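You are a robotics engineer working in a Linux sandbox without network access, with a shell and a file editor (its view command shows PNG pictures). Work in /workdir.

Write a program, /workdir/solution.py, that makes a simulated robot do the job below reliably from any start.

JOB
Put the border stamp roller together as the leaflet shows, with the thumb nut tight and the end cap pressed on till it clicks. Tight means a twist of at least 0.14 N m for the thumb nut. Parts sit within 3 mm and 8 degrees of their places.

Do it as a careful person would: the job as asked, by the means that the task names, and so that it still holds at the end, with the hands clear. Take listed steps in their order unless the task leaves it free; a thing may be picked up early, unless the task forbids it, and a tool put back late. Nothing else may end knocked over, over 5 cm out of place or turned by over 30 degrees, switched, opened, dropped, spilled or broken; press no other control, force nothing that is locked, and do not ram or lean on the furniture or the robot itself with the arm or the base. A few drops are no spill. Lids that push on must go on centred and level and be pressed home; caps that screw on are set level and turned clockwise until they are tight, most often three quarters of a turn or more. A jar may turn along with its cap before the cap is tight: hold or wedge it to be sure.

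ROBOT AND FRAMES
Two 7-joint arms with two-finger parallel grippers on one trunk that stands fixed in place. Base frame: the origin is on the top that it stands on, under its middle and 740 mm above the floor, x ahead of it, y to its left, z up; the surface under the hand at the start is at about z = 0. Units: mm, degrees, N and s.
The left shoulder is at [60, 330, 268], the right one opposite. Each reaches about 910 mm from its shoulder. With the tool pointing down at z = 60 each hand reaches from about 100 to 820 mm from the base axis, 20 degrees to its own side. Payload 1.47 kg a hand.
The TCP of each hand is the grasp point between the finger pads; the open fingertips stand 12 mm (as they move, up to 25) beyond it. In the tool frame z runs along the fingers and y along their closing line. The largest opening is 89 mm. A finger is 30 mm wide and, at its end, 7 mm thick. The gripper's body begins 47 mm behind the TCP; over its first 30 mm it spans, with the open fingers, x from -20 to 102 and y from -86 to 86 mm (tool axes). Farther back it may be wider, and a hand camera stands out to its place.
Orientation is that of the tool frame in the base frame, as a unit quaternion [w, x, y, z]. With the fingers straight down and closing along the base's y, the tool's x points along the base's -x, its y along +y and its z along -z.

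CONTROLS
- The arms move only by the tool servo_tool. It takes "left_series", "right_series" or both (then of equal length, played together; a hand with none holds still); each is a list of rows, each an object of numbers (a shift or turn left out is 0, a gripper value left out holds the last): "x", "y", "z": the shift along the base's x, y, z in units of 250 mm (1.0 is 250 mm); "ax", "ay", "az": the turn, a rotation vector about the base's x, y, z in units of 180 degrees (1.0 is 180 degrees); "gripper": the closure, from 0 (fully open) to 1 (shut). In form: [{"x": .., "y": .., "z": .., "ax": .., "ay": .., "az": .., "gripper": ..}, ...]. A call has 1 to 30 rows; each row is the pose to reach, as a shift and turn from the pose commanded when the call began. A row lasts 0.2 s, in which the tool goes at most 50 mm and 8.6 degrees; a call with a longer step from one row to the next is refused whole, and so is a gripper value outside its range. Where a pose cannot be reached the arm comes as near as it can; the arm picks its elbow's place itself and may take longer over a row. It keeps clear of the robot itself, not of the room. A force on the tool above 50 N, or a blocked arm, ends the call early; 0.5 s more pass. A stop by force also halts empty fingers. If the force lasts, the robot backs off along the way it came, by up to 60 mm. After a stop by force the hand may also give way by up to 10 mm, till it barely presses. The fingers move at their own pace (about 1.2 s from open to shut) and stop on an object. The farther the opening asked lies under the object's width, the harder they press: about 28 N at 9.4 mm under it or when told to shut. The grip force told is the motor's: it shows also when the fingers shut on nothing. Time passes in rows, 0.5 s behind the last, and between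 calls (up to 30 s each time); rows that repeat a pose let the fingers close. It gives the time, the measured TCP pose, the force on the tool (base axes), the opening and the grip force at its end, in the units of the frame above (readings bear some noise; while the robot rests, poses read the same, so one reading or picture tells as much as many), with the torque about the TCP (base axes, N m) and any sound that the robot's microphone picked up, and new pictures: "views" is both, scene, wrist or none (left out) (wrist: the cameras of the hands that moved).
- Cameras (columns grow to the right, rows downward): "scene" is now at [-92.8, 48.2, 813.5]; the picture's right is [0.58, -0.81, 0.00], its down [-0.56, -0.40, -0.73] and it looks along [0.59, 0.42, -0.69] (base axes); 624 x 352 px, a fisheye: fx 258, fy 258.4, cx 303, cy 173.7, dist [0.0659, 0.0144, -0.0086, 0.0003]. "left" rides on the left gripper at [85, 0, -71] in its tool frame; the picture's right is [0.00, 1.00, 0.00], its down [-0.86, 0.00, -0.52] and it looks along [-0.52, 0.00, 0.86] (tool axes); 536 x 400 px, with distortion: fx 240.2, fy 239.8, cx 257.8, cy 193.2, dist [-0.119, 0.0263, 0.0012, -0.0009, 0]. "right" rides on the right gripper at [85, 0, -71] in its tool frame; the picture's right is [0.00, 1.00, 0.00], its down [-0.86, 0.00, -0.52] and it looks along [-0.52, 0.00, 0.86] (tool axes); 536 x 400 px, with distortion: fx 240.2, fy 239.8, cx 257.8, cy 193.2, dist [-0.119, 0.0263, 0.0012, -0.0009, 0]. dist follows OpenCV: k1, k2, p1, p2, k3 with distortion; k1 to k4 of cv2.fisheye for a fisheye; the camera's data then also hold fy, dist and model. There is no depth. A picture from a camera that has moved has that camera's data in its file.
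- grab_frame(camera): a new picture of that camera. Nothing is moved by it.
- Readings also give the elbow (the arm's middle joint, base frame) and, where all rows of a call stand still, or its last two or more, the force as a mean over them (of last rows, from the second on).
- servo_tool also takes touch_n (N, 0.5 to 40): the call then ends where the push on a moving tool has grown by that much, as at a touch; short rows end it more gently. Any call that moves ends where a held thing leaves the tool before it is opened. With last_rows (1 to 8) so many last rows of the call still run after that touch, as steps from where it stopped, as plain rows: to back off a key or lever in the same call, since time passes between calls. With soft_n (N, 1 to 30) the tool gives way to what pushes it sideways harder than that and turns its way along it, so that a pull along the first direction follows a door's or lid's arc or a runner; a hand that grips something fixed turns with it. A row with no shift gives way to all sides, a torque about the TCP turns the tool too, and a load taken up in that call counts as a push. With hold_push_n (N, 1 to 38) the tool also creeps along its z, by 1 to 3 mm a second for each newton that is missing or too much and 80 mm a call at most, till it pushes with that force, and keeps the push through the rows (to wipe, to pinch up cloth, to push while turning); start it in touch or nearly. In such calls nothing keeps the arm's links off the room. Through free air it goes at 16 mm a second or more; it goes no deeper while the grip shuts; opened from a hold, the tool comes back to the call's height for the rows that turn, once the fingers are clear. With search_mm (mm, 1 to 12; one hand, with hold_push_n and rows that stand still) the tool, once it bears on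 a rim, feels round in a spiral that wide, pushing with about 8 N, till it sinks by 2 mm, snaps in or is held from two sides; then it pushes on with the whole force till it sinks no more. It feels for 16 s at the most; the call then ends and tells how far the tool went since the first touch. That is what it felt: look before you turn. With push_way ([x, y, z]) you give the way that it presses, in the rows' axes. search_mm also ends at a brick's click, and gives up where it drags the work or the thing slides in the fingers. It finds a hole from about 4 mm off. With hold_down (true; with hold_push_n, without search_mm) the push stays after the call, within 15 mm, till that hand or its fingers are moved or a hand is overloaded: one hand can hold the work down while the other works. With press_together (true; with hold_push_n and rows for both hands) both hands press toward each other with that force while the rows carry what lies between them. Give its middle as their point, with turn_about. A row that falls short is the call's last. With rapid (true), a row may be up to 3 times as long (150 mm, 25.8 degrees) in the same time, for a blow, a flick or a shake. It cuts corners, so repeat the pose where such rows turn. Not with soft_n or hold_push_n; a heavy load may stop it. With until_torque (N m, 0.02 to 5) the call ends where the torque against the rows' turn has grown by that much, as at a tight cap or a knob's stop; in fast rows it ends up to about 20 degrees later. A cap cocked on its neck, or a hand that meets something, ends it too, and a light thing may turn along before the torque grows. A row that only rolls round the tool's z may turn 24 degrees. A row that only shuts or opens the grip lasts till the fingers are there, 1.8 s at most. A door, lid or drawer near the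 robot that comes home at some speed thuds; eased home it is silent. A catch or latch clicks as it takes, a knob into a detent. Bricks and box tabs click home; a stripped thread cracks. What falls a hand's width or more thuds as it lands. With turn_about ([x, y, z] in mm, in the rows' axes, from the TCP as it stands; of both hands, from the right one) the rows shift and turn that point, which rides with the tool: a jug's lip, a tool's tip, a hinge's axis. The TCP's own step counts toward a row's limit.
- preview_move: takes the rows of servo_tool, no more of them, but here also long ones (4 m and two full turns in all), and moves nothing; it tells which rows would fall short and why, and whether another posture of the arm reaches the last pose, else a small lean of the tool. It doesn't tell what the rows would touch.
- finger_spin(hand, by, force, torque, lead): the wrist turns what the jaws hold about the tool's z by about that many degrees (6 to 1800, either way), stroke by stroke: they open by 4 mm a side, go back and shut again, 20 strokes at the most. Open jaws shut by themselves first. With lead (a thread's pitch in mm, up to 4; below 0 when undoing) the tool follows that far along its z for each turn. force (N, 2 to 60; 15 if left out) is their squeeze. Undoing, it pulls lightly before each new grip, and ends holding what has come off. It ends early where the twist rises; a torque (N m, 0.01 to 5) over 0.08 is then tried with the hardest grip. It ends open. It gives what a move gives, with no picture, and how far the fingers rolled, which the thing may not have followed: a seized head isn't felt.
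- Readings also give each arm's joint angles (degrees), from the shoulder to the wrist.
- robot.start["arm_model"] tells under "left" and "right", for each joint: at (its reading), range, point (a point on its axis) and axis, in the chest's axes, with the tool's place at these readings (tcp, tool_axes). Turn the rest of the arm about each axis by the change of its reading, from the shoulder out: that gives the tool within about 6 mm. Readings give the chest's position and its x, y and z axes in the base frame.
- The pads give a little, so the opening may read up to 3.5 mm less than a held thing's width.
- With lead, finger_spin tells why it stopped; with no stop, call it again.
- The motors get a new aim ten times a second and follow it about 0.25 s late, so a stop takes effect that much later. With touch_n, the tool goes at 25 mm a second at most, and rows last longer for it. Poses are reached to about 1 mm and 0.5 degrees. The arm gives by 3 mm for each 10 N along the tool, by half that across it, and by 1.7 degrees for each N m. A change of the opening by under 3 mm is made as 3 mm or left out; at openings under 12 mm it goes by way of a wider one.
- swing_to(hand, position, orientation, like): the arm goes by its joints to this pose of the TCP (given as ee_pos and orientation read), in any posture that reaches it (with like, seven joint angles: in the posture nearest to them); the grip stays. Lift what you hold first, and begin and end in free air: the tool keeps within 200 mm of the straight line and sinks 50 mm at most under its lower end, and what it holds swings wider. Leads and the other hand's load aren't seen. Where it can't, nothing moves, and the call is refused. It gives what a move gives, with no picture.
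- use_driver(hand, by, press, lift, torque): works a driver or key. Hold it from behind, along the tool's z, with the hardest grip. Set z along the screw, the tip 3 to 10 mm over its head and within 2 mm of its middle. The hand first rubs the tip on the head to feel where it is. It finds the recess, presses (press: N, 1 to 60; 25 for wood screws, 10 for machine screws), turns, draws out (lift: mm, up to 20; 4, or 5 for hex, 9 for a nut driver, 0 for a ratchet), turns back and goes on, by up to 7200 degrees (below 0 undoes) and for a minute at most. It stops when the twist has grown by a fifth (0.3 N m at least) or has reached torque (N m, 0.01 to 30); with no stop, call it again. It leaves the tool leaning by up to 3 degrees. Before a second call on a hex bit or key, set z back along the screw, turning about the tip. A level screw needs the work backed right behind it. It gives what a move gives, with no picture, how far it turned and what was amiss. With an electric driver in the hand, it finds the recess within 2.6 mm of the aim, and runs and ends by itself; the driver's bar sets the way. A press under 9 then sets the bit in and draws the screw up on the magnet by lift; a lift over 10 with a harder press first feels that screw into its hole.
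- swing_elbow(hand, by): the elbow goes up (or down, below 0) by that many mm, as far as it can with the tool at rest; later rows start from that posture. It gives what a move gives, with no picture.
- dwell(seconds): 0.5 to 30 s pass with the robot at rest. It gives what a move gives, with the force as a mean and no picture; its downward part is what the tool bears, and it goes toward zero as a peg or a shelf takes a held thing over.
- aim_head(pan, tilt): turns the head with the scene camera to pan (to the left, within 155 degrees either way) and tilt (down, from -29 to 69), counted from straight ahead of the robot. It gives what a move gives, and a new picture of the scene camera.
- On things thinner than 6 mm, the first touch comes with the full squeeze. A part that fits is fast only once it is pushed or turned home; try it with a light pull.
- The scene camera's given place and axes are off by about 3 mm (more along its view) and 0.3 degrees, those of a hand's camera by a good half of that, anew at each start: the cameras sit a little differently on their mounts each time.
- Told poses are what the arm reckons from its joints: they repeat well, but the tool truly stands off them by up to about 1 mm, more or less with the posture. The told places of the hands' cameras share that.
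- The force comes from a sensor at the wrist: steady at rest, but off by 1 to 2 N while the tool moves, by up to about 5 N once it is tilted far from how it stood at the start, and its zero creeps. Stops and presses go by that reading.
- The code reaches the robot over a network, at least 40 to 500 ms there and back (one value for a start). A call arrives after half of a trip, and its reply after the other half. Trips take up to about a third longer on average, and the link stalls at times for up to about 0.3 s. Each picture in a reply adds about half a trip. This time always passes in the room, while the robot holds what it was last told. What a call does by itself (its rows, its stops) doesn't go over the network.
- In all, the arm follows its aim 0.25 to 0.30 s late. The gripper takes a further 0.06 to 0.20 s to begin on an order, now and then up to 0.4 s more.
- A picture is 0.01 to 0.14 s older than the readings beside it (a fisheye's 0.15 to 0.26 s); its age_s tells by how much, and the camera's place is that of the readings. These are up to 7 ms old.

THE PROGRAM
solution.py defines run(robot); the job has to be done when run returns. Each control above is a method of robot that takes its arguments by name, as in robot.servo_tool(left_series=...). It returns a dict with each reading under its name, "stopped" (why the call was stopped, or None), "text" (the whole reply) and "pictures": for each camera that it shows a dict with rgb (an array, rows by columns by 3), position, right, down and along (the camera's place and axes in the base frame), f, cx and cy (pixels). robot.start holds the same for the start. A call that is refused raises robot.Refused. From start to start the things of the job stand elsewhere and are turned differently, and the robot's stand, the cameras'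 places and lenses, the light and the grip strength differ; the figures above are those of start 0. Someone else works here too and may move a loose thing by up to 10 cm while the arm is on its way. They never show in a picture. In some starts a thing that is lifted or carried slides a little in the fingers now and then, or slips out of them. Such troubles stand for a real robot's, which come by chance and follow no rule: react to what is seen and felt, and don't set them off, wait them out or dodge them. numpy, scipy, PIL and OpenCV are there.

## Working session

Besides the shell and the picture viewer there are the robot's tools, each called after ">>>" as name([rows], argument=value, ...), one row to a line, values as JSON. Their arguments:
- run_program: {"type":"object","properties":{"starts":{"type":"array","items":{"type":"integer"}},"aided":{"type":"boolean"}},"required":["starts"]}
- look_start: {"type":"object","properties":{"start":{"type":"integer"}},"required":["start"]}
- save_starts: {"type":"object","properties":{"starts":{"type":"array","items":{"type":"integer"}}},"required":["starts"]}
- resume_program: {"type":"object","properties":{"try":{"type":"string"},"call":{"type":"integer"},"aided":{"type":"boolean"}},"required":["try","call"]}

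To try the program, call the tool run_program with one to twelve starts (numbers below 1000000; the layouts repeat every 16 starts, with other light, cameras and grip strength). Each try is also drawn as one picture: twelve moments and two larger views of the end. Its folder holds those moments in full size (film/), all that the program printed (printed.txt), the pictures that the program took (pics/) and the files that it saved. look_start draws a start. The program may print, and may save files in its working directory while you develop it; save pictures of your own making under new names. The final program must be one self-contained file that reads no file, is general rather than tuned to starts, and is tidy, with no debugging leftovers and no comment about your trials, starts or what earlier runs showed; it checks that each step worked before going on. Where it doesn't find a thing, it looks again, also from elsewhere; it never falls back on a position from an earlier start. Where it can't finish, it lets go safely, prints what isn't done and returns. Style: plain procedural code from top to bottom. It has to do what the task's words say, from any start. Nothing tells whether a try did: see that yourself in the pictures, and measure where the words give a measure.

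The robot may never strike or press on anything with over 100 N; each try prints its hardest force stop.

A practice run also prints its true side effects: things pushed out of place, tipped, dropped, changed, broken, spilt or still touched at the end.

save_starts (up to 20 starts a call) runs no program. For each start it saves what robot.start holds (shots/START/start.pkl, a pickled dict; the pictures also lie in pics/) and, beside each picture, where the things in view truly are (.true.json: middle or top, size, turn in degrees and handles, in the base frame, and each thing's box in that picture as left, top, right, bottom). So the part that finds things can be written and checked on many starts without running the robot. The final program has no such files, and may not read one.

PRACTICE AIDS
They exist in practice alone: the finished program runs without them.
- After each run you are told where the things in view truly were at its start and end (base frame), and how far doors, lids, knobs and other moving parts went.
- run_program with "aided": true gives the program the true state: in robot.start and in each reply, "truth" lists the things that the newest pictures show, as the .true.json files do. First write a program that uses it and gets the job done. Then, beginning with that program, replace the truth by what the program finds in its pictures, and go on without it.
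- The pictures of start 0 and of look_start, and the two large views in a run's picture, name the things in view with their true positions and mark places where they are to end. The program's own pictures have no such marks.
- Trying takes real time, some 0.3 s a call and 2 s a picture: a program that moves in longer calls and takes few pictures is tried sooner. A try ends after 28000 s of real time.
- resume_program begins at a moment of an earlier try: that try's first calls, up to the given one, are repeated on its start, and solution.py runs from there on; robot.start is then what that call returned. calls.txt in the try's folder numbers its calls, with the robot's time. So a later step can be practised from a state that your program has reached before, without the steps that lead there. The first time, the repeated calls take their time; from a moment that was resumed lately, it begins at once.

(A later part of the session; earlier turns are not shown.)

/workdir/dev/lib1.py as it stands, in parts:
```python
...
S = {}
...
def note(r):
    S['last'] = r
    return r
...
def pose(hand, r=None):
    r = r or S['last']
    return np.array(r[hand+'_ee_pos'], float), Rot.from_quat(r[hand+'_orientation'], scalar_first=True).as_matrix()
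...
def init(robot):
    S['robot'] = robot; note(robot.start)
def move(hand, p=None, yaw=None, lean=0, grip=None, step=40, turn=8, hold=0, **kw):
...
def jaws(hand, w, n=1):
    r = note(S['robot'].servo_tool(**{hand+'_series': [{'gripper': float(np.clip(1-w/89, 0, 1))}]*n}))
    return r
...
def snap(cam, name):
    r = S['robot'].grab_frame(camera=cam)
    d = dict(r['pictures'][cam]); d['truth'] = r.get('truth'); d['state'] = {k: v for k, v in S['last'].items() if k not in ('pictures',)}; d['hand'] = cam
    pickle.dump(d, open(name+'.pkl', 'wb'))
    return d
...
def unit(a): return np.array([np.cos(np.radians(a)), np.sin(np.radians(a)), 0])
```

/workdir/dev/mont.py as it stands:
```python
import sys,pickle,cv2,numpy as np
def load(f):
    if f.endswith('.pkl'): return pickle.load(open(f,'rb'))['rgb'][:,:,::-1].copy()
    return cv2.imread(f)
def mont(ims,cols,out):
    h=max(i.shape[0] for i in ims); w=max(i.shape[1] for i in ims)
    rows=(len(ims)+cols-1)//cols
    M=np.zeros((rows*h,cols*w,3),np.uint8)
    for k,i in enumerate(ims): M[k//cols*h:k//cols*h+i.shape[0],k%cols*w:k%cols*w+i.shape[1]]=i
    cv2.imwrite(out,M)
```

View /workdir/pics/b.png

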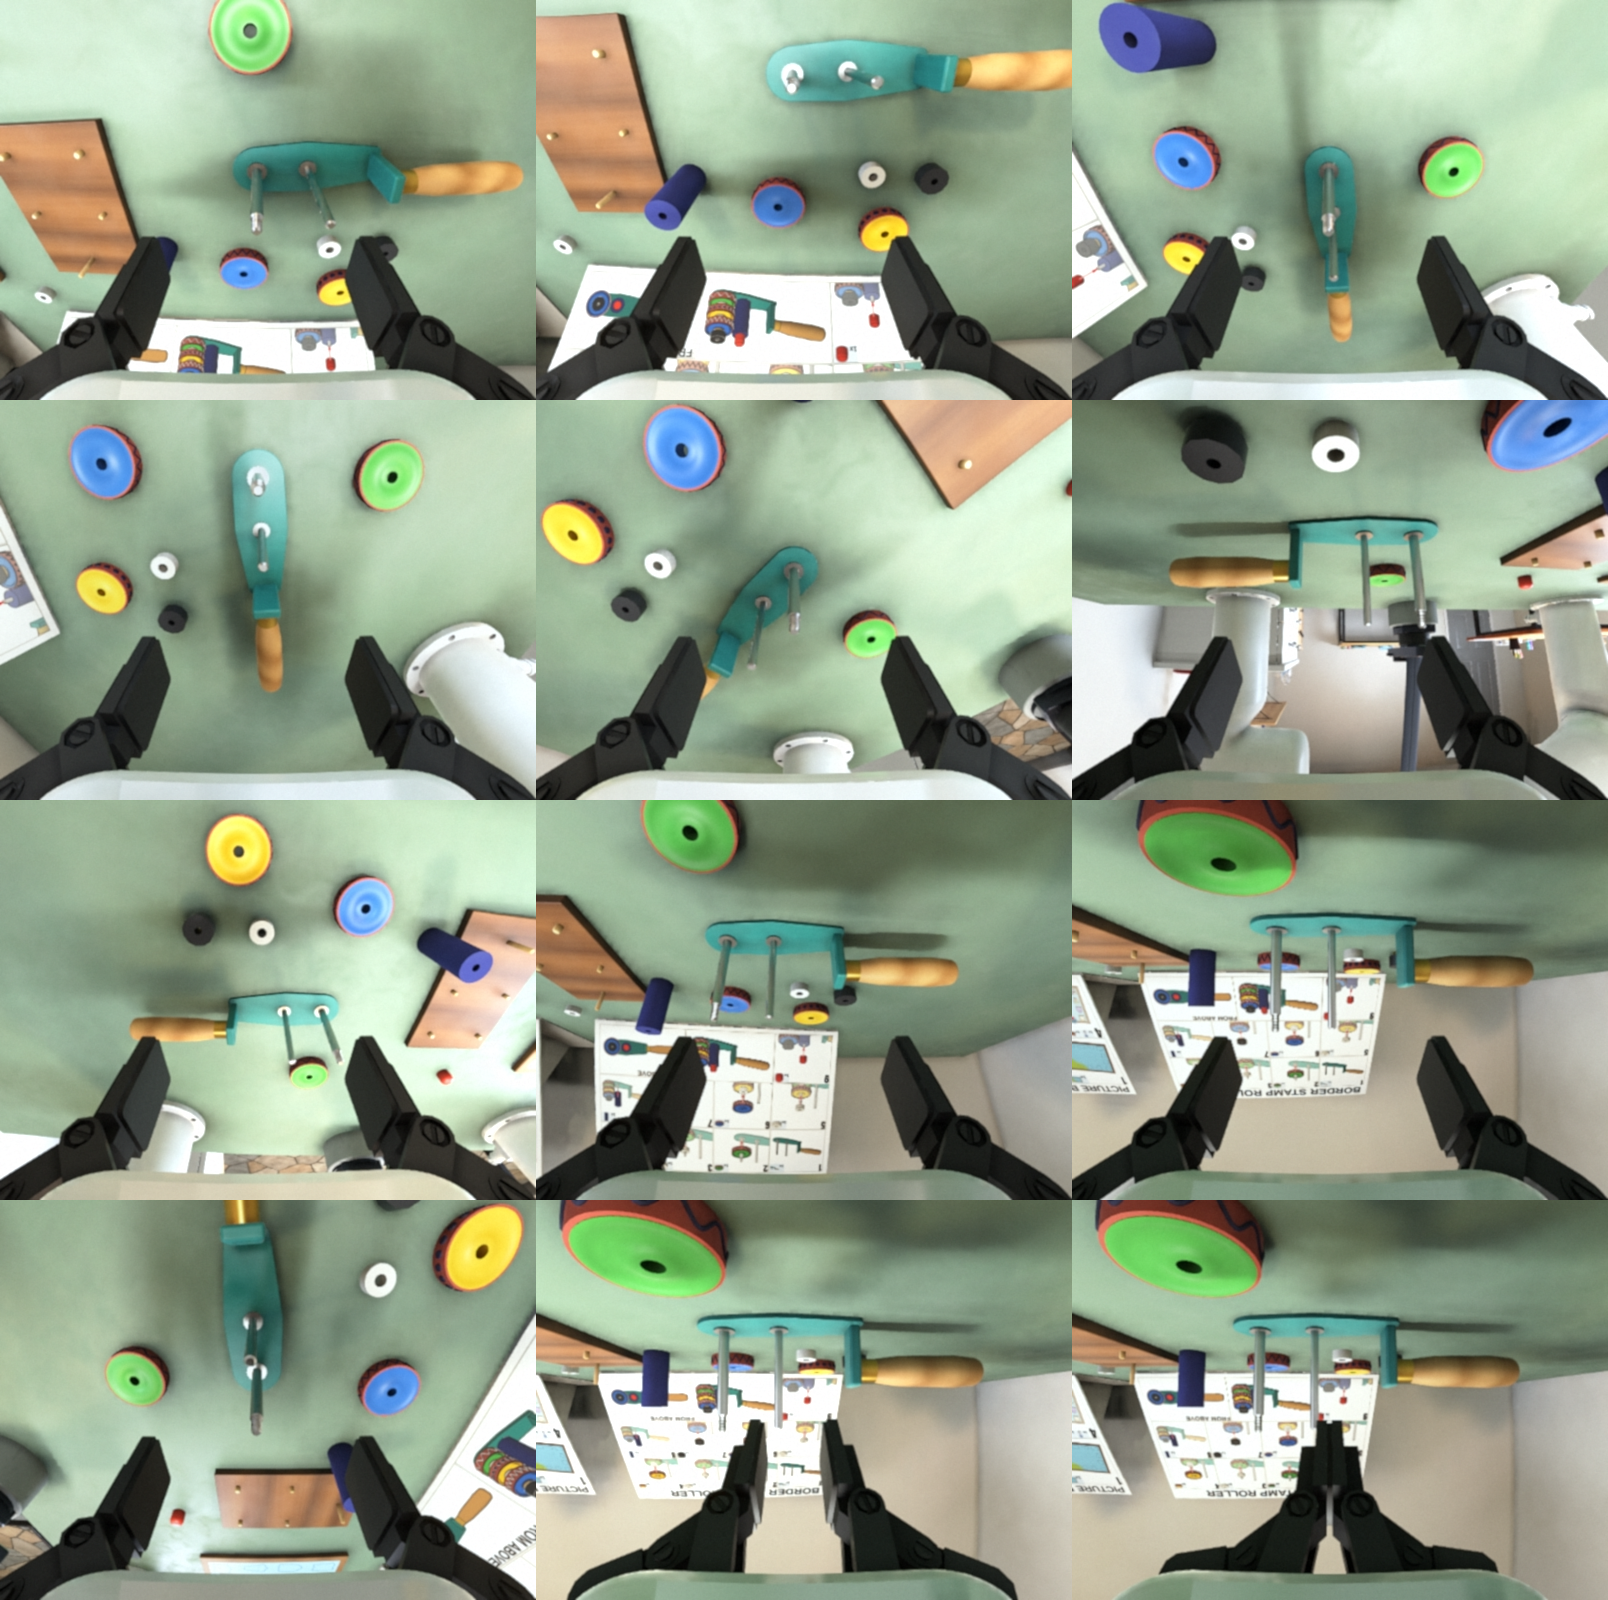

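```bash
cd /workdir; cat > dev/cam.py <<'EOF'
import numpy as np, cv2, pickle, glob
from scipy.spatial.transform import Rotation as Rot
from scipy.optimize import least_squares
from scipy.ndimage import map_coordinates
np.set_printoptions(precision=2, suppress=True, linewidth=200)
def ld(f): return pickle.load(open(f,'rb'))
def mk(d,x=np.zeros(6)):
    A=np.array([d['right'],d['down'],d['along']]).T
    U,_,V=np.linalg.svd(A); A=U@V
    return dict(c=d['position']+A@x[:3],A=A@Rot.from_rotvec(x[3:6],degrees=True).as_matrix(),K=np.array([[d['f'],0,d['cx']],[0,d['fy'],d['cy']],[0,0,1]]),dist=np.array(d['dist'],float),rgb=d['rgb'])
def proj(v,P):
    P=np.asarray(P,float); q=(P-v['c'])@v['A']; x=q[...,0]/q[...,2]; y=q[...,1]/q[...,2]
    k1,k2,p1,p2,k3=v['dist']; r=x*x+y*y; s=1+k1*r+k2*r*r+k3*r**3
    K=v['K']
    return np.stack([K[0,0]*(x*s+2*p1*x*y+p2*(r+2*x*x))+K[0,2],K[1,1]*(y*s+p1*(r+2*y*y)+2*p2*x*y)+K[1,2]],-1)
def rays(v,uv):
    u=cv2.undistortPointsIter(np.asarray(uv,float).reshape(-1,1,2),v['K'],v['dist'],None,None,(3,30,1e-9))[:,0]
    return np.c_[u,np.ones(len(u))]@v['A'].T
def onz(v,uv,z):
    r=rays(v,uv); return v['c']+r*((z-v['c'][2])/r[:,2:3])
def samp(v,P,interp=cv2.INTER_CUBIC):
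    uv=proj(v,P).astype(np.float32)
    return cv2.remap(v['rgb'].astype(np.float32),uv[...,0],uv[...,1],interp)
def plane(v,o,a,b,ra,rb,s):
    A,B=np.meshgrid(np.arange(ra[0],ra[1],1/s),np.arange(rb[0],rb[1],1/s))
    return np.clip(samp(v,np.array(o)+A[...,None]*np.array(a)+B[...,None]*np.array(b)),0,255).astype(np.uint8)
EOF
cat > dev/cal1.py <<'EOF'
from cam import *
ds=[ld(f) for f in sorted(glob.glob('/workdir/runs/005_start2/v*.pkl'))]
P0=np.array([[208,121,14.],[456,220,14],[422,112,14],[392,198,10]]); R0=[23.8,23.8,23.8,11]
obs=[]
th=np.linspace(0,2*np.pi,90,endpoint=False); dirs=np.c_[np.cos(th),np.sin(th),0*th]
for i,d in enumerate(ds[:19]):
    v=mk(d)
    for j in range(3):
        uv=proj(v,P0[j]+dirs*30)
        if uv.min()<3 or uv[:,0].max()>532 or uv[:,1].max()>(300 if uv[:,0].min()>175 and uv[:,0].max()<340 else 235): continue
        c=P0[j].copy()
        for it,w in enumerate([6,2.5,2.5]):
            rr=np.arange(R0[j]-w,R0[j]+w,0.05)
            im=samp(v,c+dirs[:,None]*rr[None,:,None])
            f=(im[...,0]-im[...,1]) if j<2 else im[...,0]-im[...,2]
            g=np.gradient(cv2.GaussianBlur(f,(0,0),6,sigmaY=0.1),axis=1); r=rr[g.argmax(1)]
            pts=c+dirs*r[:,None]
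            s=least_squares(lambda x:np.linalg.norm(pts[:,:2]-x[:2],axis=1)-x[2],[c[0],c[1],R0[j]],loss='soft_l1',f_scale=0.15)
            c[:2]=s.x[:2]
        obs.append((i,j,proj(v,c))); print(i,j,s.x,np.median(abs(s.fun)).round(2),end=' | ')
print()
for full in (0,1):
    def res(x):
        cx=x[:6]*[1,1,1,full,full,full]
        return np.concatenate([proj(mk(ds[i],cx),x[6+3*j:9+3*j])-uv for i,j,uv in obs])
    s=least_squares(res,np.r_[np.zeros(6),P0[:3].ravel()])
    print(s.x, np.std(s.fun))
print(s.fun.reshape(-1,2).T)
np.save('/workdir/dev/cal2.npy',s.x[:6])
EOF
cd dev; python3 cal1.py
```

```text
0 2 [423.15 111.42  23.46] 0.27 | 1 2 [422.68 111.34  23.38] 0.19 | 2 0 [208.77 122.33  23.53] 0.03 | 3 1 [456.52 221.03  22.25] 0.26 | 3 2 [422.86 112.27  23.35] 0.14 | 4 0 [208.31 122.69  23.4 ] 0.11 | 4 2 [422.77 113.36  23.61] 0.15 | 5 0 [208.27 122.45  23.47] 0.09 | 5 1 [456.67 222.05  23.06] 0.2 | 5 2 [422.58 112.91  23.62] 0.08 | 7 0 [207.81 122.85  23.31] 0.14 | 8 0 [206.89 122.55  23.12] 0.29 | 9 0 [207.02 122.92  23.19] 0.2 | 10 2 [420.87 111.77  23.58] 0.07 | 11 0 [206.71 122.07  23.3 ] 0.15 | 12 0 [207.1  120.8   23.35] 0.14 | 12 2 [421.52 111.15  23.48] 0.18 | 13 0 [206.87 121.35  23.43] 0.08 | 13 2 [421.06 111.86  23.42] 0.12 | 14 0 [207.27 122.37  23.01] 0.35 | 15 0 [207.85 120.92  22.51] 0.6 | 16 0 [207.54 122.35  22.89] 0.38 | 16 1 [455.14 221.57  23.34] 0.06 | 16 2 [420.9  112.36  23.39] 0.13 | 17 1 [456.85 221.59  22.98] 0.17 | 18 1 [456.11 220.4   22.19] 0.21 | 18 2 [422.8  111.02  23.43] 0.22 | 
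[    0.65    -2.04     2.44   367.63 -3743.87  -743.8    208.25   121.94    11.89   455.61   221.03    11.28   421.34   112.31    11.98] 0.21458182167685097
[  0.89  -2.09   1.9   -0.1   -0.09   0.1  208.25 122.13  12.51 455.65 220.8   11.95 421.25 112.11  12.57] 0.19083716513494614
[[ 0.23  0.17 -0.1   0.02 -0.15  0.02  0.1  -0.15  0.08 -0.3   0.02  0.05  0.3  -0.06  0.07 -0.08 -0.07  0.02  0.19  0.28 -0.94  0.19 -0.06  0.11  0.09 -0.03  0.05]
 [-0.16 -0.17 -0.1   0.08 -0.05  0.29 -0.    0.01 -0.16 -0.02 -0.01  0.09 -0.12 -0.15  0.02 -0.03 -0.03  0.09  0.24 -0.1  -0.18  0.28  0.02  0.17 -0.03  0.22 -0.19]]
```

```bash
cd /workdir/dev; cat >> cal1.py <<'EOF'
def res(x):
    return np.concatenate([proj(mk(ds[i],x[:6]),np.r_[x[6+2*j:8+2*j],14])-uv for i,j,uv in obs if i not in(14,15)])
s=least_squares(res,np.r_[np.zeros(6),P0[:3,:2].ravel()]); print(s.x,np.std(s.fun)); np.save('/workdir/dev/cal2.npy',s.x[:6])
EOF
python3 cal1.py | tail -1; cat > geo1.py <<'EOF'
from cam import *
from mont import mont
cal=np.load('cal2.npy')
V=lambda n: mk(ld(f'/workdir/runs/005_start2/{n}.pkl'),cal)
yaw=np.radians(94); a=np.array([np.cos(yaw),np.sin(yaw),0]); b=np.array([-np.sin(yaw),np.cos(yaw),0]); o=np.array([308,123.5,0]); Z=np.array([0,0,1.])
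def grid(im,ra,rb,s):
    im=im[:,:,::-1].copy()
    for x in range(ra[0],ra[1]):
        for y in range(rb[0],rb[1]):
            if x%10==0 and y%10==0: cv2.circle(im,((x-ra[0])*s,(y-rb[0])*s),1 if (x%50 or y%50) else 3,(0,0,255),-1)
    return im
ims=[]
s=7
ra=(-30,210)
ims.append(grid(plane(V('v01'),o+Z*4,a,b,ra,(-30,30),s),ra,(-30,30),s))
ims.append(grid(plane(V('v18'),o+Z*38,a,b,ra,(-30,30),s),ra,(-30,30),s))
ims.append(grid(plane(V('w28'),o,a,-Z,ra,(-90,10),s),ra,(-90,10),s))
cv2.imwrite('../pics/a.png',np.vstack(ims))
EOF
python3 geo1.py
```

```text
[  0.8   -1.36   0.39  -0.13  -0.07   0.12 208.13 122.18 455.52 220.72 421.38 112.05] 0.14568487597138663
```

View /workdir/pics/a.png

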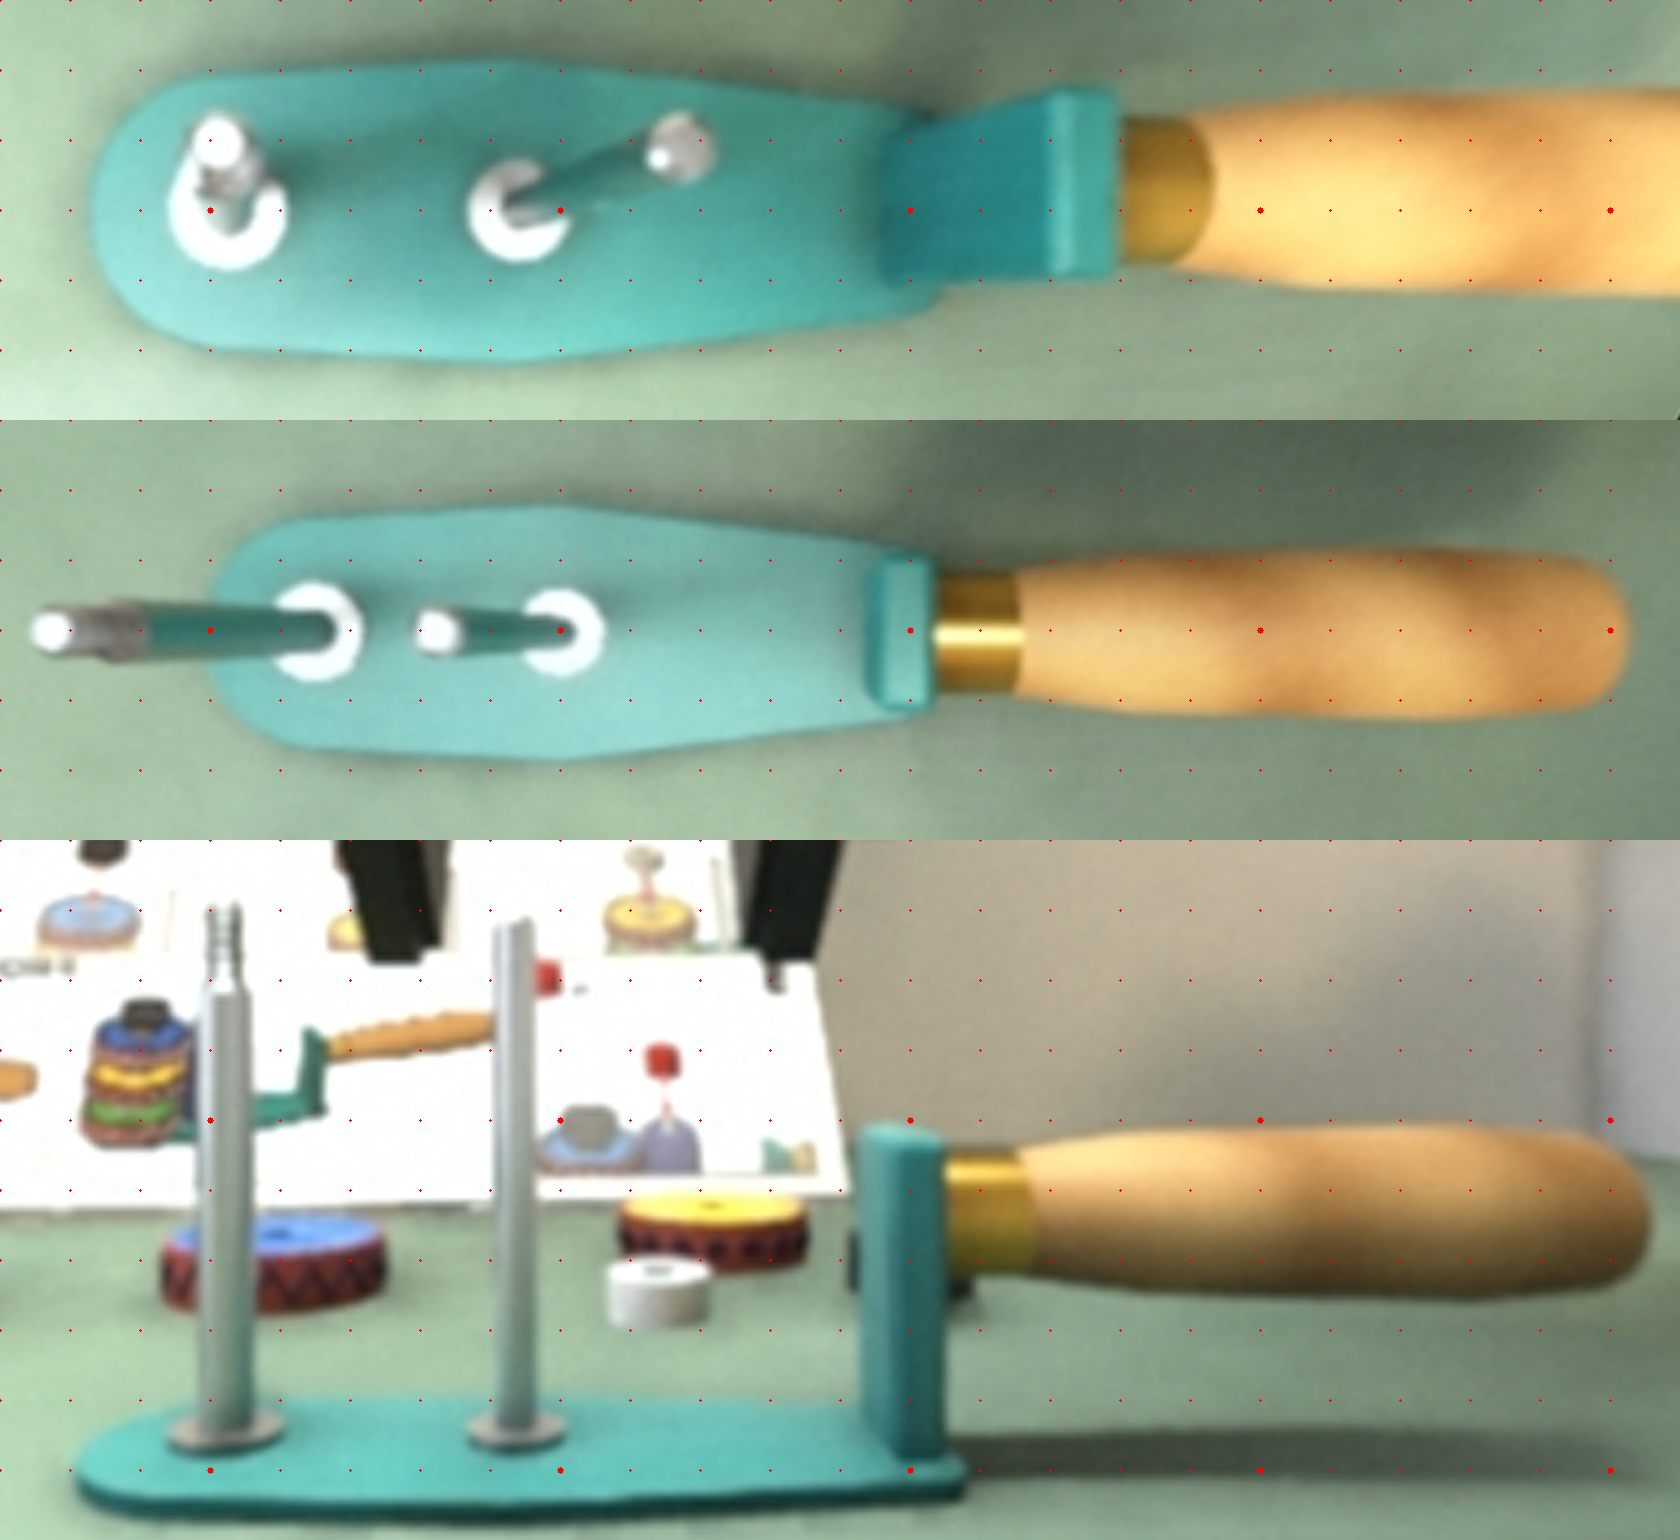

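```bash
cd /workdir; cat > dev/e3.py <<'EOF'
L='left'
def tipz(w): return 12+np.sqrt(55**2-(35.465-(89-w)/2)**2)-42.04
def exact(h,p,yaw,tol=0.3):
    for i in range(6):
        move(h,p,yaw)
        if np.linalg.norm((pose(h)[0]-p)[:2])<tol: break
def sh(tag,h=L):
    r=S['last']; print(tag,pose(h)[0],'F',r[h+'_wrist_force'],'T',r[h+'_wrist_torque'],'w',r[h+'_opening'],r[h+'_gripper_force'])
def pick(p,yaw,w,ztip,name):
    move(L,[*p,130],yaw,grip=1-(w+16)/89); exact(L,np.array([*p,ztip+tipz(w)]),yaw); sh('at '+name)
    jaws(L,w-12); sh('grip'); snap(L,name+'_grip'); move(L,[*p,135+ztip],yaw); sh('lift')
def put(ax,w,ztip,z0,z1,name,offs=((0,0),)):
    o=ztip+tipz(w)
    move(L,[*ax,135+ztip],94); snap(L,name+'_over')
    for k,off in enumerate(offs):
        q=ax+off
        exact(L,np.array([*q,z0+3+o]),94); sh(f'{name} above {off}')
        r=move(L,[*q,z1+o],94,step=2,touch_n=4); sh('   bottom %.1f'%(pose(L)[0][2]-o))
        if k<len(offs)-1:
            move(L,[*pose(L)[0][:2],z0+5+o],94,step=8); snap(L,f'{name}_t{k}')
def rel(w,name):
    jaws(L,w+8); p=pose(L)[0]; move(L,[*p[:2],135],94,step=20); d=snap(L,name+'_on'); print([(t['name'],t['centre'],t['tilt'],t['yaw']) for t in d['truth'] if t['name'] in ('roller frame',) or name[:4] in t['name']])
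def run(robot):
    init(robot)
    move('right', [330,-380,330], -30)
    A=np.array([307.8,125.9]); B=A+41.5*unit(94)[:2]
    pick([208.1,122.2],60,52,2,'green'); put(A,52,2,81,12,'green'); rel(52,'green')
    pick([391.4,198.4],90,22,2,'spacer'); put(A,22,2,81,18,'spacer'); rel(22,'spacer')
    pick([455.5,220.7],45,52,2,'yellow'); put(A,52,2,81,27,'yellow',[(0,0),(0.7,0),(1.2,0)]); rel(52,'yellow')
    pick([484.5,-153.5],0,22,2,'spacer2'); put(A,22,2,81,40,'spacer2'); rel(22,'spacer2')
    pick([421.4,112.05],45,52,2,'blue'); put(A,52,2,81,50,'blue',[(0,3),(0,2),(0,0)]); rel(52,'blue')
    pick([391.5,253.5],45,28,5,'thumb'); put(A,28,5,81,65,'thumb')
    snap(L,'nut_set')
    r=note(robot.finger_spin(hand=L,by=720,lead=0.8,torque=0.18)); print(r['text'][-900:]); snap(L,'nut_spun')
EOF
cat dev/lib1.py dev/e3.py > solution.py
```

```text
(no output)
```

>>> run_program(starts=[2], aided=true)

```text
start 2: the program ran to its end; ended at 240 s after 149 calls; force stops 0; side effects: none; picture: runs/006_start2/film.png
truly, at the start (base frame, mm): roller frame middle [302.0, 214.0, 40.0], turned -86.0 degrees; green stamp wheel middle [208.0, 121.0, 7.0], turned -100.0 degrees; spacer middle [485.0, -154.0, 5.0], turned -28.0 degrees; yellow stamp wheel middle [456.0, 220.0, 7.0], turned 168.0 degrees; spacer middle [392.0, 198.0, 5.0], turned 127.0 degrees; blue stamp wheel middle [422.0, 112.0, 7.0], turned -147.0 degrees; ink roller middle [396.0, 29.0, 31.0], turned -7.0 degrees; thumb nut middle [392.0, 253.0, 9.0], turned 20.0 degrees; end cap middle [205.0, -85.0, 9.0], turned -139.0 degrees; peg board middle [347.0, -50.0, 18.0], turned -90.0 degrees; leaflet middle [623.0, 66.0, 133.0], turned -92.0 degrees; project board middle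 [337.0, -350.0, 6.0], turned -90.0 degrees
truly, at the end (base frame, mm): roller frame middle [310.0, 216.0, 40.0], turned -92.0 degrees; green stamp wheel middle [307.0, 127.0, 13.0], turned -70.0 degrees; spacer middle [307.0, 127.0, 49.0], turned 57.0 degrees; yellow stamp wheel middle [307.0, 127.0, 37.0], turned -147.0 degrees; blue stamp wheel middle [315.0, 21.0, 13.0], turned 114.0 degrees; ink roller middle [396.0, 29.0, 31.0], turned -7.0 degrees; thumb nut middle [307.0, 127.0, 82.0], turned 70.0 degrees; peg board middle [347.0, -50.0, 18.0], turned -90.0 degrees; leaflet middle [623.0, 66.0, 133.0], turned -92.0 degrees; project board middle [337.0, -350.0, 6.0], turned -90.0 degrees; leaflet middle [631.0, -470.0, 133.0], turned -90.0 degrees
eft hand): the force on the tool changed by as much as was asked; the commanded pose now lies on the row's line, as far along as the tool got"]
   bottom 81.0 [307.6 128.9 105.3] F [-0.2, 0.2, 0.5] T [-0.04, -0.01, -0.02] w 52.1 28.4
blue above (0, 2) [308.  127.7 108.6] F [-0.1, 0.2, -0.3] T [-0.03, -0.01, -0.01] w 52.1 27.6
   ! ["stopped in row 11 (left hand): the force on the tool changed by as much as was asked; the commanded pose now lies on the row's line, as far along as the tool got"]
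   bottom 68.0 [307.2 127.5  92.3] F [-0.1, 0.1, -0.2] T [-0.01, -0.01, -0.02] w 52.1 28.3
blue above (0, 0) [308.1 125.2 107.8] F [-0.2, 0.2, -0.2] T [-0.03, -0.01, -0.01] w 52.1 28.0
   ! ["stopped in row 4 (left hand): the force on the tool changed by as much as was asked; the commanded pose now lies on the row's line, as far along as the tool got"]
   bottom 81.0 [308.3 125.  105.3] F [-0.2, 0.2, 0.1] T [-0.03, -0.01, 0.0] w 52.1 28.6
[('roller frame', [301.0, 216.0, 40.0], 0, -86.0), ('blue stamp wheel', [315.0, 21.0, 13.0], 166, 114.0)]
at thumb [391.6 253.5  29.4] F [-0.2, 0.3, 0.1] T [-0.04, -0.02, -0.01] w 44.0 0.1
grip [391.7 253.5  29.5] F [-0.1, 0.3, 0.4] T [-0.04, -0.01, -0.01] w 27.9 27.5
lift [390.3 252.8 139.4] F [0.0, 0.4, -0.2] T [-0.06, 0.01, -0.02] w 27.9 27.9
thumb above (0, 0) [308.  126.7 114.1] F [-0.2, 0.4, 0.1] T [-0.06, -0.03, -0.01] w 27.9 27.9
   ! ["stopped in row 4 (left hand): the force on the tool changed by as much as was asked; the commanded pose now lies on the row's line, as far along as the tool got"]
   bottom 79.9 [307.7 126.8 109.6] F [-0.1, 0.3, -0.1] T [-0.05, -0.01, -0.01] w 27.9 27.7
t: 239.6
left_ee_pos: [306.8, 127.1, 107.8]
left_orientation: [-0.004, 0.73, -0.683, 0.005]
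left_wrist_force: [-0.2, 0.3, 0.0]
left_mean force: [-0.36, 0.35, 0.07]
left_wrist_torque: [-0.05, -0.03, -0.01]
left_opening: 41.5
left_gripper_force: 0.0
left_joint angles: [53.0, -18.6, -14.1, 157.3, -7.6, 40.4, -40.9]
left_elbow: [43.2, 373.9, 562.0]
right_ee_pos: [330.2, -379.9, 329.8]
right_orientation: [0.0, 0.259, 0.966, 0.0]
right_wrist_force: [-0.4, 0.0, 0.0]
right_mean force: [-0.35, -0.12, 0.03]
right_wrist_torque: [0.01, -0.06, 0.01]
right_opening: 88.7
right_gripper_force: 0.1
right_joint angles: [28.0, -45.9, -24.8, 133.7, -17.5, 89.5, -139.6]
right_elbow: [-85.8, -432.9, 506.2]
chest position: [-0.0, 0.2, 268.2]
chest axes: [[1.0, 0.0, 0.0], [0.0, 1.0, 0.0], [0.0, 0.0, 1.0]]
head pan, tilt: [-19.2, 52.5]
fingers rolled: 720.0
strokes: 6
```

```bash
cd /workdir; cat $(ls -d runs/*/ | tail -1)printed.txt | cut -c1-260 | head -62
```

```text
at green [208.  121.8  25. ] F [-0.2, 0.0, -0.2] T [0.0, -0.03, -0.01] w 67.9 0.1
grip [207.9 121.8  24.9] F [-0.3, 0.1, -0.2] T [0.0, -0.04, -0.01] w 51.5 28.0
lift [207.2 122.8 136.7] F [0.1, -0.1, -0.4] T [0.0, 0.01, -0.01] w 51.5 27.7
green above (0, 0) [307.6 125.9 109.1] F [0.0, 0.0, -0.4] T [0.0, 0.0, -0.01] w 51.5 28.2
   bottom 11.8 [307.5 125.9  36.1] F [-0.1, 0.0, -0.3] T [-0.01, -0.02, 0.01] w 51.5 27.4
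[('roller frame', [302.0, 214.0, 40.0], 0, -86.0), ('green stamp wheel', [308.0, 125.0, 13.0], 0, -64.0)]
at spacer [391.9 197.6  26.9] F [-0.2, -0.1, 0.1] T [0.01, -0.03, -0.01] w 37.5 0.1
grip [391.3 198.   26.7] F [-0.1, 0.0, 0.1] T [-0.01, -0.01, 0.0] w 21.7 28.0
lift [391.1 198.3 136.8] F [0.0, 0.2, -0.3] T [-0.02, -0.01, 0.0] w 21.7 27.8
spacer above (0, 0) [306.9 126.1 110.7] F [0.1, 0.2, 0.0] T [-0.03, 0.01, -0.01] w 21.7 27.9
   ! ["stopped in row 13 (left hand): the force on the tool changed by as much as was asked; the commanded pose now lies on the row's line, as far along as the tool got"]
   bottom 19.8 [308.2 125.4  46.7] F [-0.1, 0.3, 0.4] T [-0.05, 0.0, 0.0] w 21.7 28.1
[('roller frame', [302.0, 214.0, 40.0], 0, -86.0), ('spacer', [485.0, -154.0, 5.0], 0, -28.0), ('spacer', [308.0, 125.0, 25.0], 0, 130.0)]
at yellow [455.5 220.7  23.5] F [-0.1, 0.3, 0.0] T [-0.03, -0.02, 0.0] w 67.6 0.0
grip [455.6 220.6  23.7] F [0.1, 0.3, 0.4] T [-0.05, -0.01, 0.0] w 51.5 27.6
lift [455.4 220.8 138. ] F [0.1, -0.2, -0.2] T [0.02, 0.01, -0.01] w 51.5 27.9
yellow above (0, 0) [308.  126.1 108.1] F [-0.1, 0.2, -0.3] T [-0.02, -0.01, 0.0] w 51.5 28.3
   ! ["stopped in row 9 (left hand): the force on the tool changed by as much as was asked; the commanded pose now lies on the row's line, as far along as the tool got"]
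   bottom 29.4 [307.7 125.8  53.7] F [0.0, 0.1, 0.4] T [-0.02, -0.01, 0.0] w 51.5 27.6
yellow above (0.7, 0) [308.6 126.1 108.6] F [-0.1, 0.1, 0.0] T [-0.02, -0.01, 0.0] w 51.5 28.0
   ! ["stopped in row 9 (left hand): the force on the tool changed by as much as was asked; the commanded pose now lies on the row's line, as far along as the tool got"]
   bottom 29.2 [308.6 125.5  53.5] F [-0.3, 0.3, 0.8] T [-0.05, -0.02, 0.0] w 51.5 27.8
yellow above (1.2, 0) [309.2 125.6 107.9] F [-0.1, 0.2, -0.2] T [-0.03, -0.02, -0.01] w 51.5 27.3
   ! ["stopped in row 11 (left hand): the force on the tool changed by as much as was asked; the commanded pose now lies on the row's line, as far along as the tool got"]
   bottom 66.8 [309.  126.1  91.1] F [0.0, 0.3, -0.3] T [-0.04, 0.0, -0.01] w 51.5 27.6
[('roller frame', [302.0, 215.0, 40.0], 0, -85.0), ('yellow stamp wheel', [309.0, 126.0, 37.0], 0, -141.0)]
at spacer2 [ 484.6 -153.6   27. ] F [-0.1, 0.2, 0.0] T [-0.03, 0.0, 0.0] w 37.5 0.0
grip [ 484.6 -153.7   26.9] F [-0.1, 0.2, 0.2] T [-0.03, -0.01, 0.0] w 21.1 27.6
lift [ 485.1 -152.9  135.7] F [0.0, 0.3, -0.1] T [-0.04, 0.01, -0.01] w 20.8 28.0
spacer2 above (0, 0) [308.  125.7 111. ] F [-0.1, 0.2, -0.1] T [-0.03, -0.02, -0.01] w 20.8 28.0
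   ! ["stopped in row 10 (left hand): the force on the tool changed by as much as was asked; the commanded pose now lies on the row's line, as far along as the tool got"]
   bottom 68.0 [307.6 125.6  94.9] F [-0.2, 0.3, 0.0] T [-0.05, -0.03, 0.0] w 20.5 28.3
[('roller frame', [302.0, 215.0, 40.0], 0, -86.0), ('spacer', [309.0, 126.0, 49.0], 0, 60.0), ('spacer', [308.0, 126.0, 25.0], 0, 130.0)]
at blue [421.3 112.3  24.2] F [-0.1, 0.3, 0.2] T [-0.03, -0.01, -0.01] w 67.6 0.0
grip [421.2 112.3  24.4] F [-0.3, 0.3, 0.6] T [-0.03, -0.03, -0.01] w 52.1 28.0
lift [421.3 111.9 136.7] F [-0.3, 0.3, -0.4] T [-0.05, -0.03, -0.01] w 52.1 27.9
blue above (0, 3) [307.7 128.9 109. ] F [-0.5, 0.4, -0.2] T [-0.06, -0.08, 0.0] w 52.1 27.7
   ! ["stopped in row 4 (left hand): the force on the tool changed by as much as was asked; the commanded pose now lies on the row's line, as far along as the tool got"]
   bottom 81.0 [307.6 128.9 105.3] F [-0.2, 0.2, 0.5] T [-0.04, -0.01, -0.02] w 52.1 28.4
blue above (0, 2) [308.  127.7 108.6] F [-0.1, 0.2, -0.3] T [-0.03, -0.01, -0.01] w 52.1 27.6
   ! ["stopped in row 11 (left hand): the force on the tool changed by as much as was asked; the commanded pose now lies on the row's line, as far along as the tool got"]
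   bottom 68.0 [307.2 127.5  92.3] F [-0.1, 0.1, -0.2] T [-0.01, -0.01, -0.02] w 52.1 28.3
blue above (0, 0) [308.1 125.2 107.8] F [-0.2, 0.2, -0.2] T [-0.03, -0.01, -0.01] w 52.1 28.0
   ! ["stopped in row 4 (left hand): the force on the tool changed by as much as was asked; the commanded pose now lies on the row's line, as far along as the tool got"]
   bottom 81.0 [308.3 125.  105.3] F [-0.2, 0.2, 0.1] T [-0.03, -0.01, 0.0] w 52.1 28.6
[('roller frame', [301.0, 216.0, 40.0], 0, -86.0), ('blue stamp wheel', [315.0, 21.0, 13.0], 166, 114.0)]
at thumb [391.6 253.5  29.4] F [-0.2, 0.3, 0.1] T [-0.04, -0.02, -0.01] w 44.0 0.1
grip [391.7 253.5  29.5] F [-0.1, 0.3, 0.4] T [-0.04, -0.01, -0.01] w 27.9 27.5
lift [390.3 252.8 139.4] F [0.0, 0.4, -0.2] T [-0.06, 0.01, -0.02] w 27.9 27.9
thumb above (0, 0) [308.  126.7 114.1] F [-0.2, 0.4, 0.1] T [-0.06, -0.03, -0.01] w 27.9 27.9
   ! ["stopped in row 4 (left hand): the force on the tool changed by as much as was asked; the commanded pose now lies on the row's line, as far along as the tool got"]
   bottom 79.9 [307.7 126.8 109.6] F [-0.1, 0.3, -0.1] T [-0.05, -0.01, -0.01] w 27.9 27.7
t: 239.6
left_ee_pos: [306.8, 127.1, 107.8]
left_orientation: [-0.004, 0.73, -0.683, 0.005]
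left_wrist_force: [-0.2, 0.3, 0.0]
left_mean force: [-0.36, 0.35, 0.07]
left_wrist_torque: [-0.05, -0.03, -0.01]
left_opening: 41.5
left_gripper_force: 0.0
left_joint angles: [53.0, -18.6, -14.1, 157.3, -7.6, 40.4, -40.9]
left_elbow: [43.2, 373.9, 562.0]
```

```bash
cd /workdir/runs/006_start2; tail -4 calls.txt; python3 -c "
import sys; sys.path.insert(0,'/workdir/dev')
from mont import *
mont([cv2.resize(load(f'{n}.pkl')[100:300,160:360],None,fx=1.6,fy=1.6,interpolation=cv2.INTER_CUBIC) for n in 'green_grip green_over green_on spacer_grip spacer_over spacer_on yellow_grip yellow_t1 yellow_on spacer2_grip spacer2_over spacer2_on blue_grip blue_over blue_t0 blue_t1 thumb_grip thumb_over nut_set nut_spun'.split()],5,'/workdir/pics/b.png')
"
```

```text
146 187.6 s servo_tool
147 187.8 s grab_frame
148 239.6 s finger_spin
149 239.7 s grab_frame
```

View /workdir/pics/b.png

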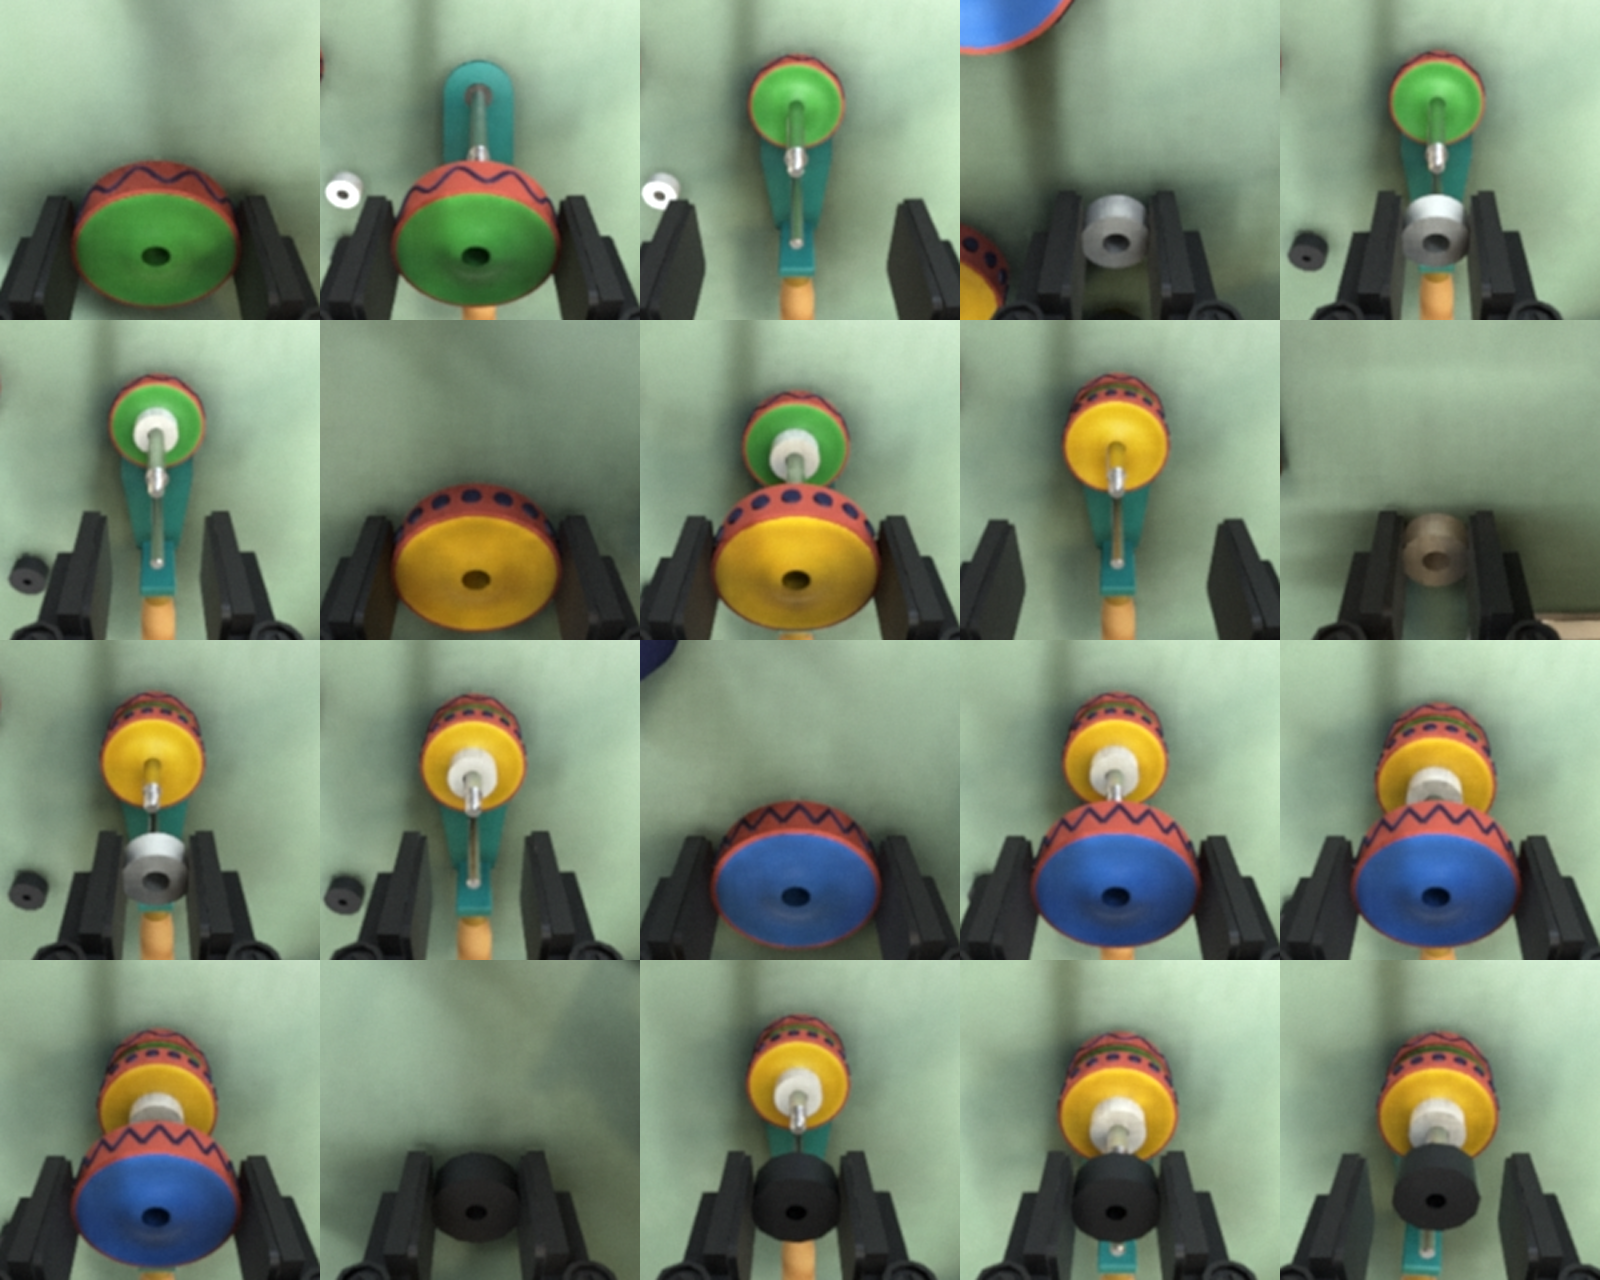

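```bash
cd /workdir; python3 -c "
import pickle
print(pickle.load(open('runs/006_start2/blue_over.pkl','rb'))['state']['t'])"; grep grab runs/006_start2/calls.txt | tail -9 | tr '\n' ';'
sed -n '1,/^def run/p' dev/e3.py | head -n -1 > dev/lib2.py
cat >> dev/lib2.py <<'EOF'
def tr(*names):
    t=S['robot'].grab_frame(camera=L)['truth']
    o=[(x['name'][:8],x['centre'],x['tilt'],x['yaw']) for x in t if any(n in x['name'] for n in names)]; print('   truth',o); return o
def call(rows,h=L,**kw):
    t0=S['last']['t']; r=note(S['robot'].servo_tool(**{h+'_series':rows},**kw))
    odd = [l for l in r['text'].split('\n') if not l.startswith(('t:','left_','right_','chest','head')) and 'joints allow' not in l]
    print('   dt %.1f'%(r['t']-t0), odd if odd else ''); return r
EOF
cat > dev/e4.py <<'EOF'
def run(robot):
    init(robot); sh('start')
    o=2+tipz(52)
    for mode,off in [('s',(1.4,0)),('s',(0,-1.4)),('s',(-2.2,2.2)),('m',(1.4,0)),('m',(0,-1.4)),('m',(-1,1))]:
        t=tr('spacer','frame'); A=np.array([x[1] for x in t if x[1][2]==49][0][:2])+[0,0.7]
        q=A+off
        exact(L,np.array([*q,84+o]),94); move(L,[*q,58+o],94,step=3,touch_n=3); z=pose(L)[0][2]-o; sh(f'{mode} {off} bottom {z:.1f}')
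        for k in range(2):
            if z>60:
                if mode=='s': call([{}]*30,hold_push_n=5,search_mm=4)
                else:
                    a=np.linspace(0,1,24); rr=1.8*np.sin(np.pi*a*0.95)**0.7
                    call([dict(x=r*np.cos(6*np.pi*s)/250,y=r*np.sin(6*np.pi*s)/250,z=-(0.6+0.6*s)/250) for r,s in zip(rr,a)])
                sh('  searched %.1f'%(pose(L)[0][2]-o))
                p=pose(L)[0]
                if p[2]-o>58: move(L,[*p[:2],58+o],94,step=3,touch_n=3)
                z=pose(L)[0][2]-o; sh(f'  bottom {z:.1f}')
        if off!=(-1,1): move(L,[*pose(L)[0][:2],90+o],94,step=8)
    rel(52,'blue')
    pick([391.5,253.5],45,28,5,'thumb')
EOF
cat dev/lib1.py dev/lib2.py dev/e4.py > solution.py
```

```text
147.4
105 143.7 s grab_frame;108 147.5 s grab_frame;112 151.0 s grab_frame;121 161.0 s grab_frame;131 170.7 s grab_frame;136 176.8 s grab_frame;139 180.5 s grab_frame;147 187.8 s grab_frame;149 239.7 s grab_frame;
```

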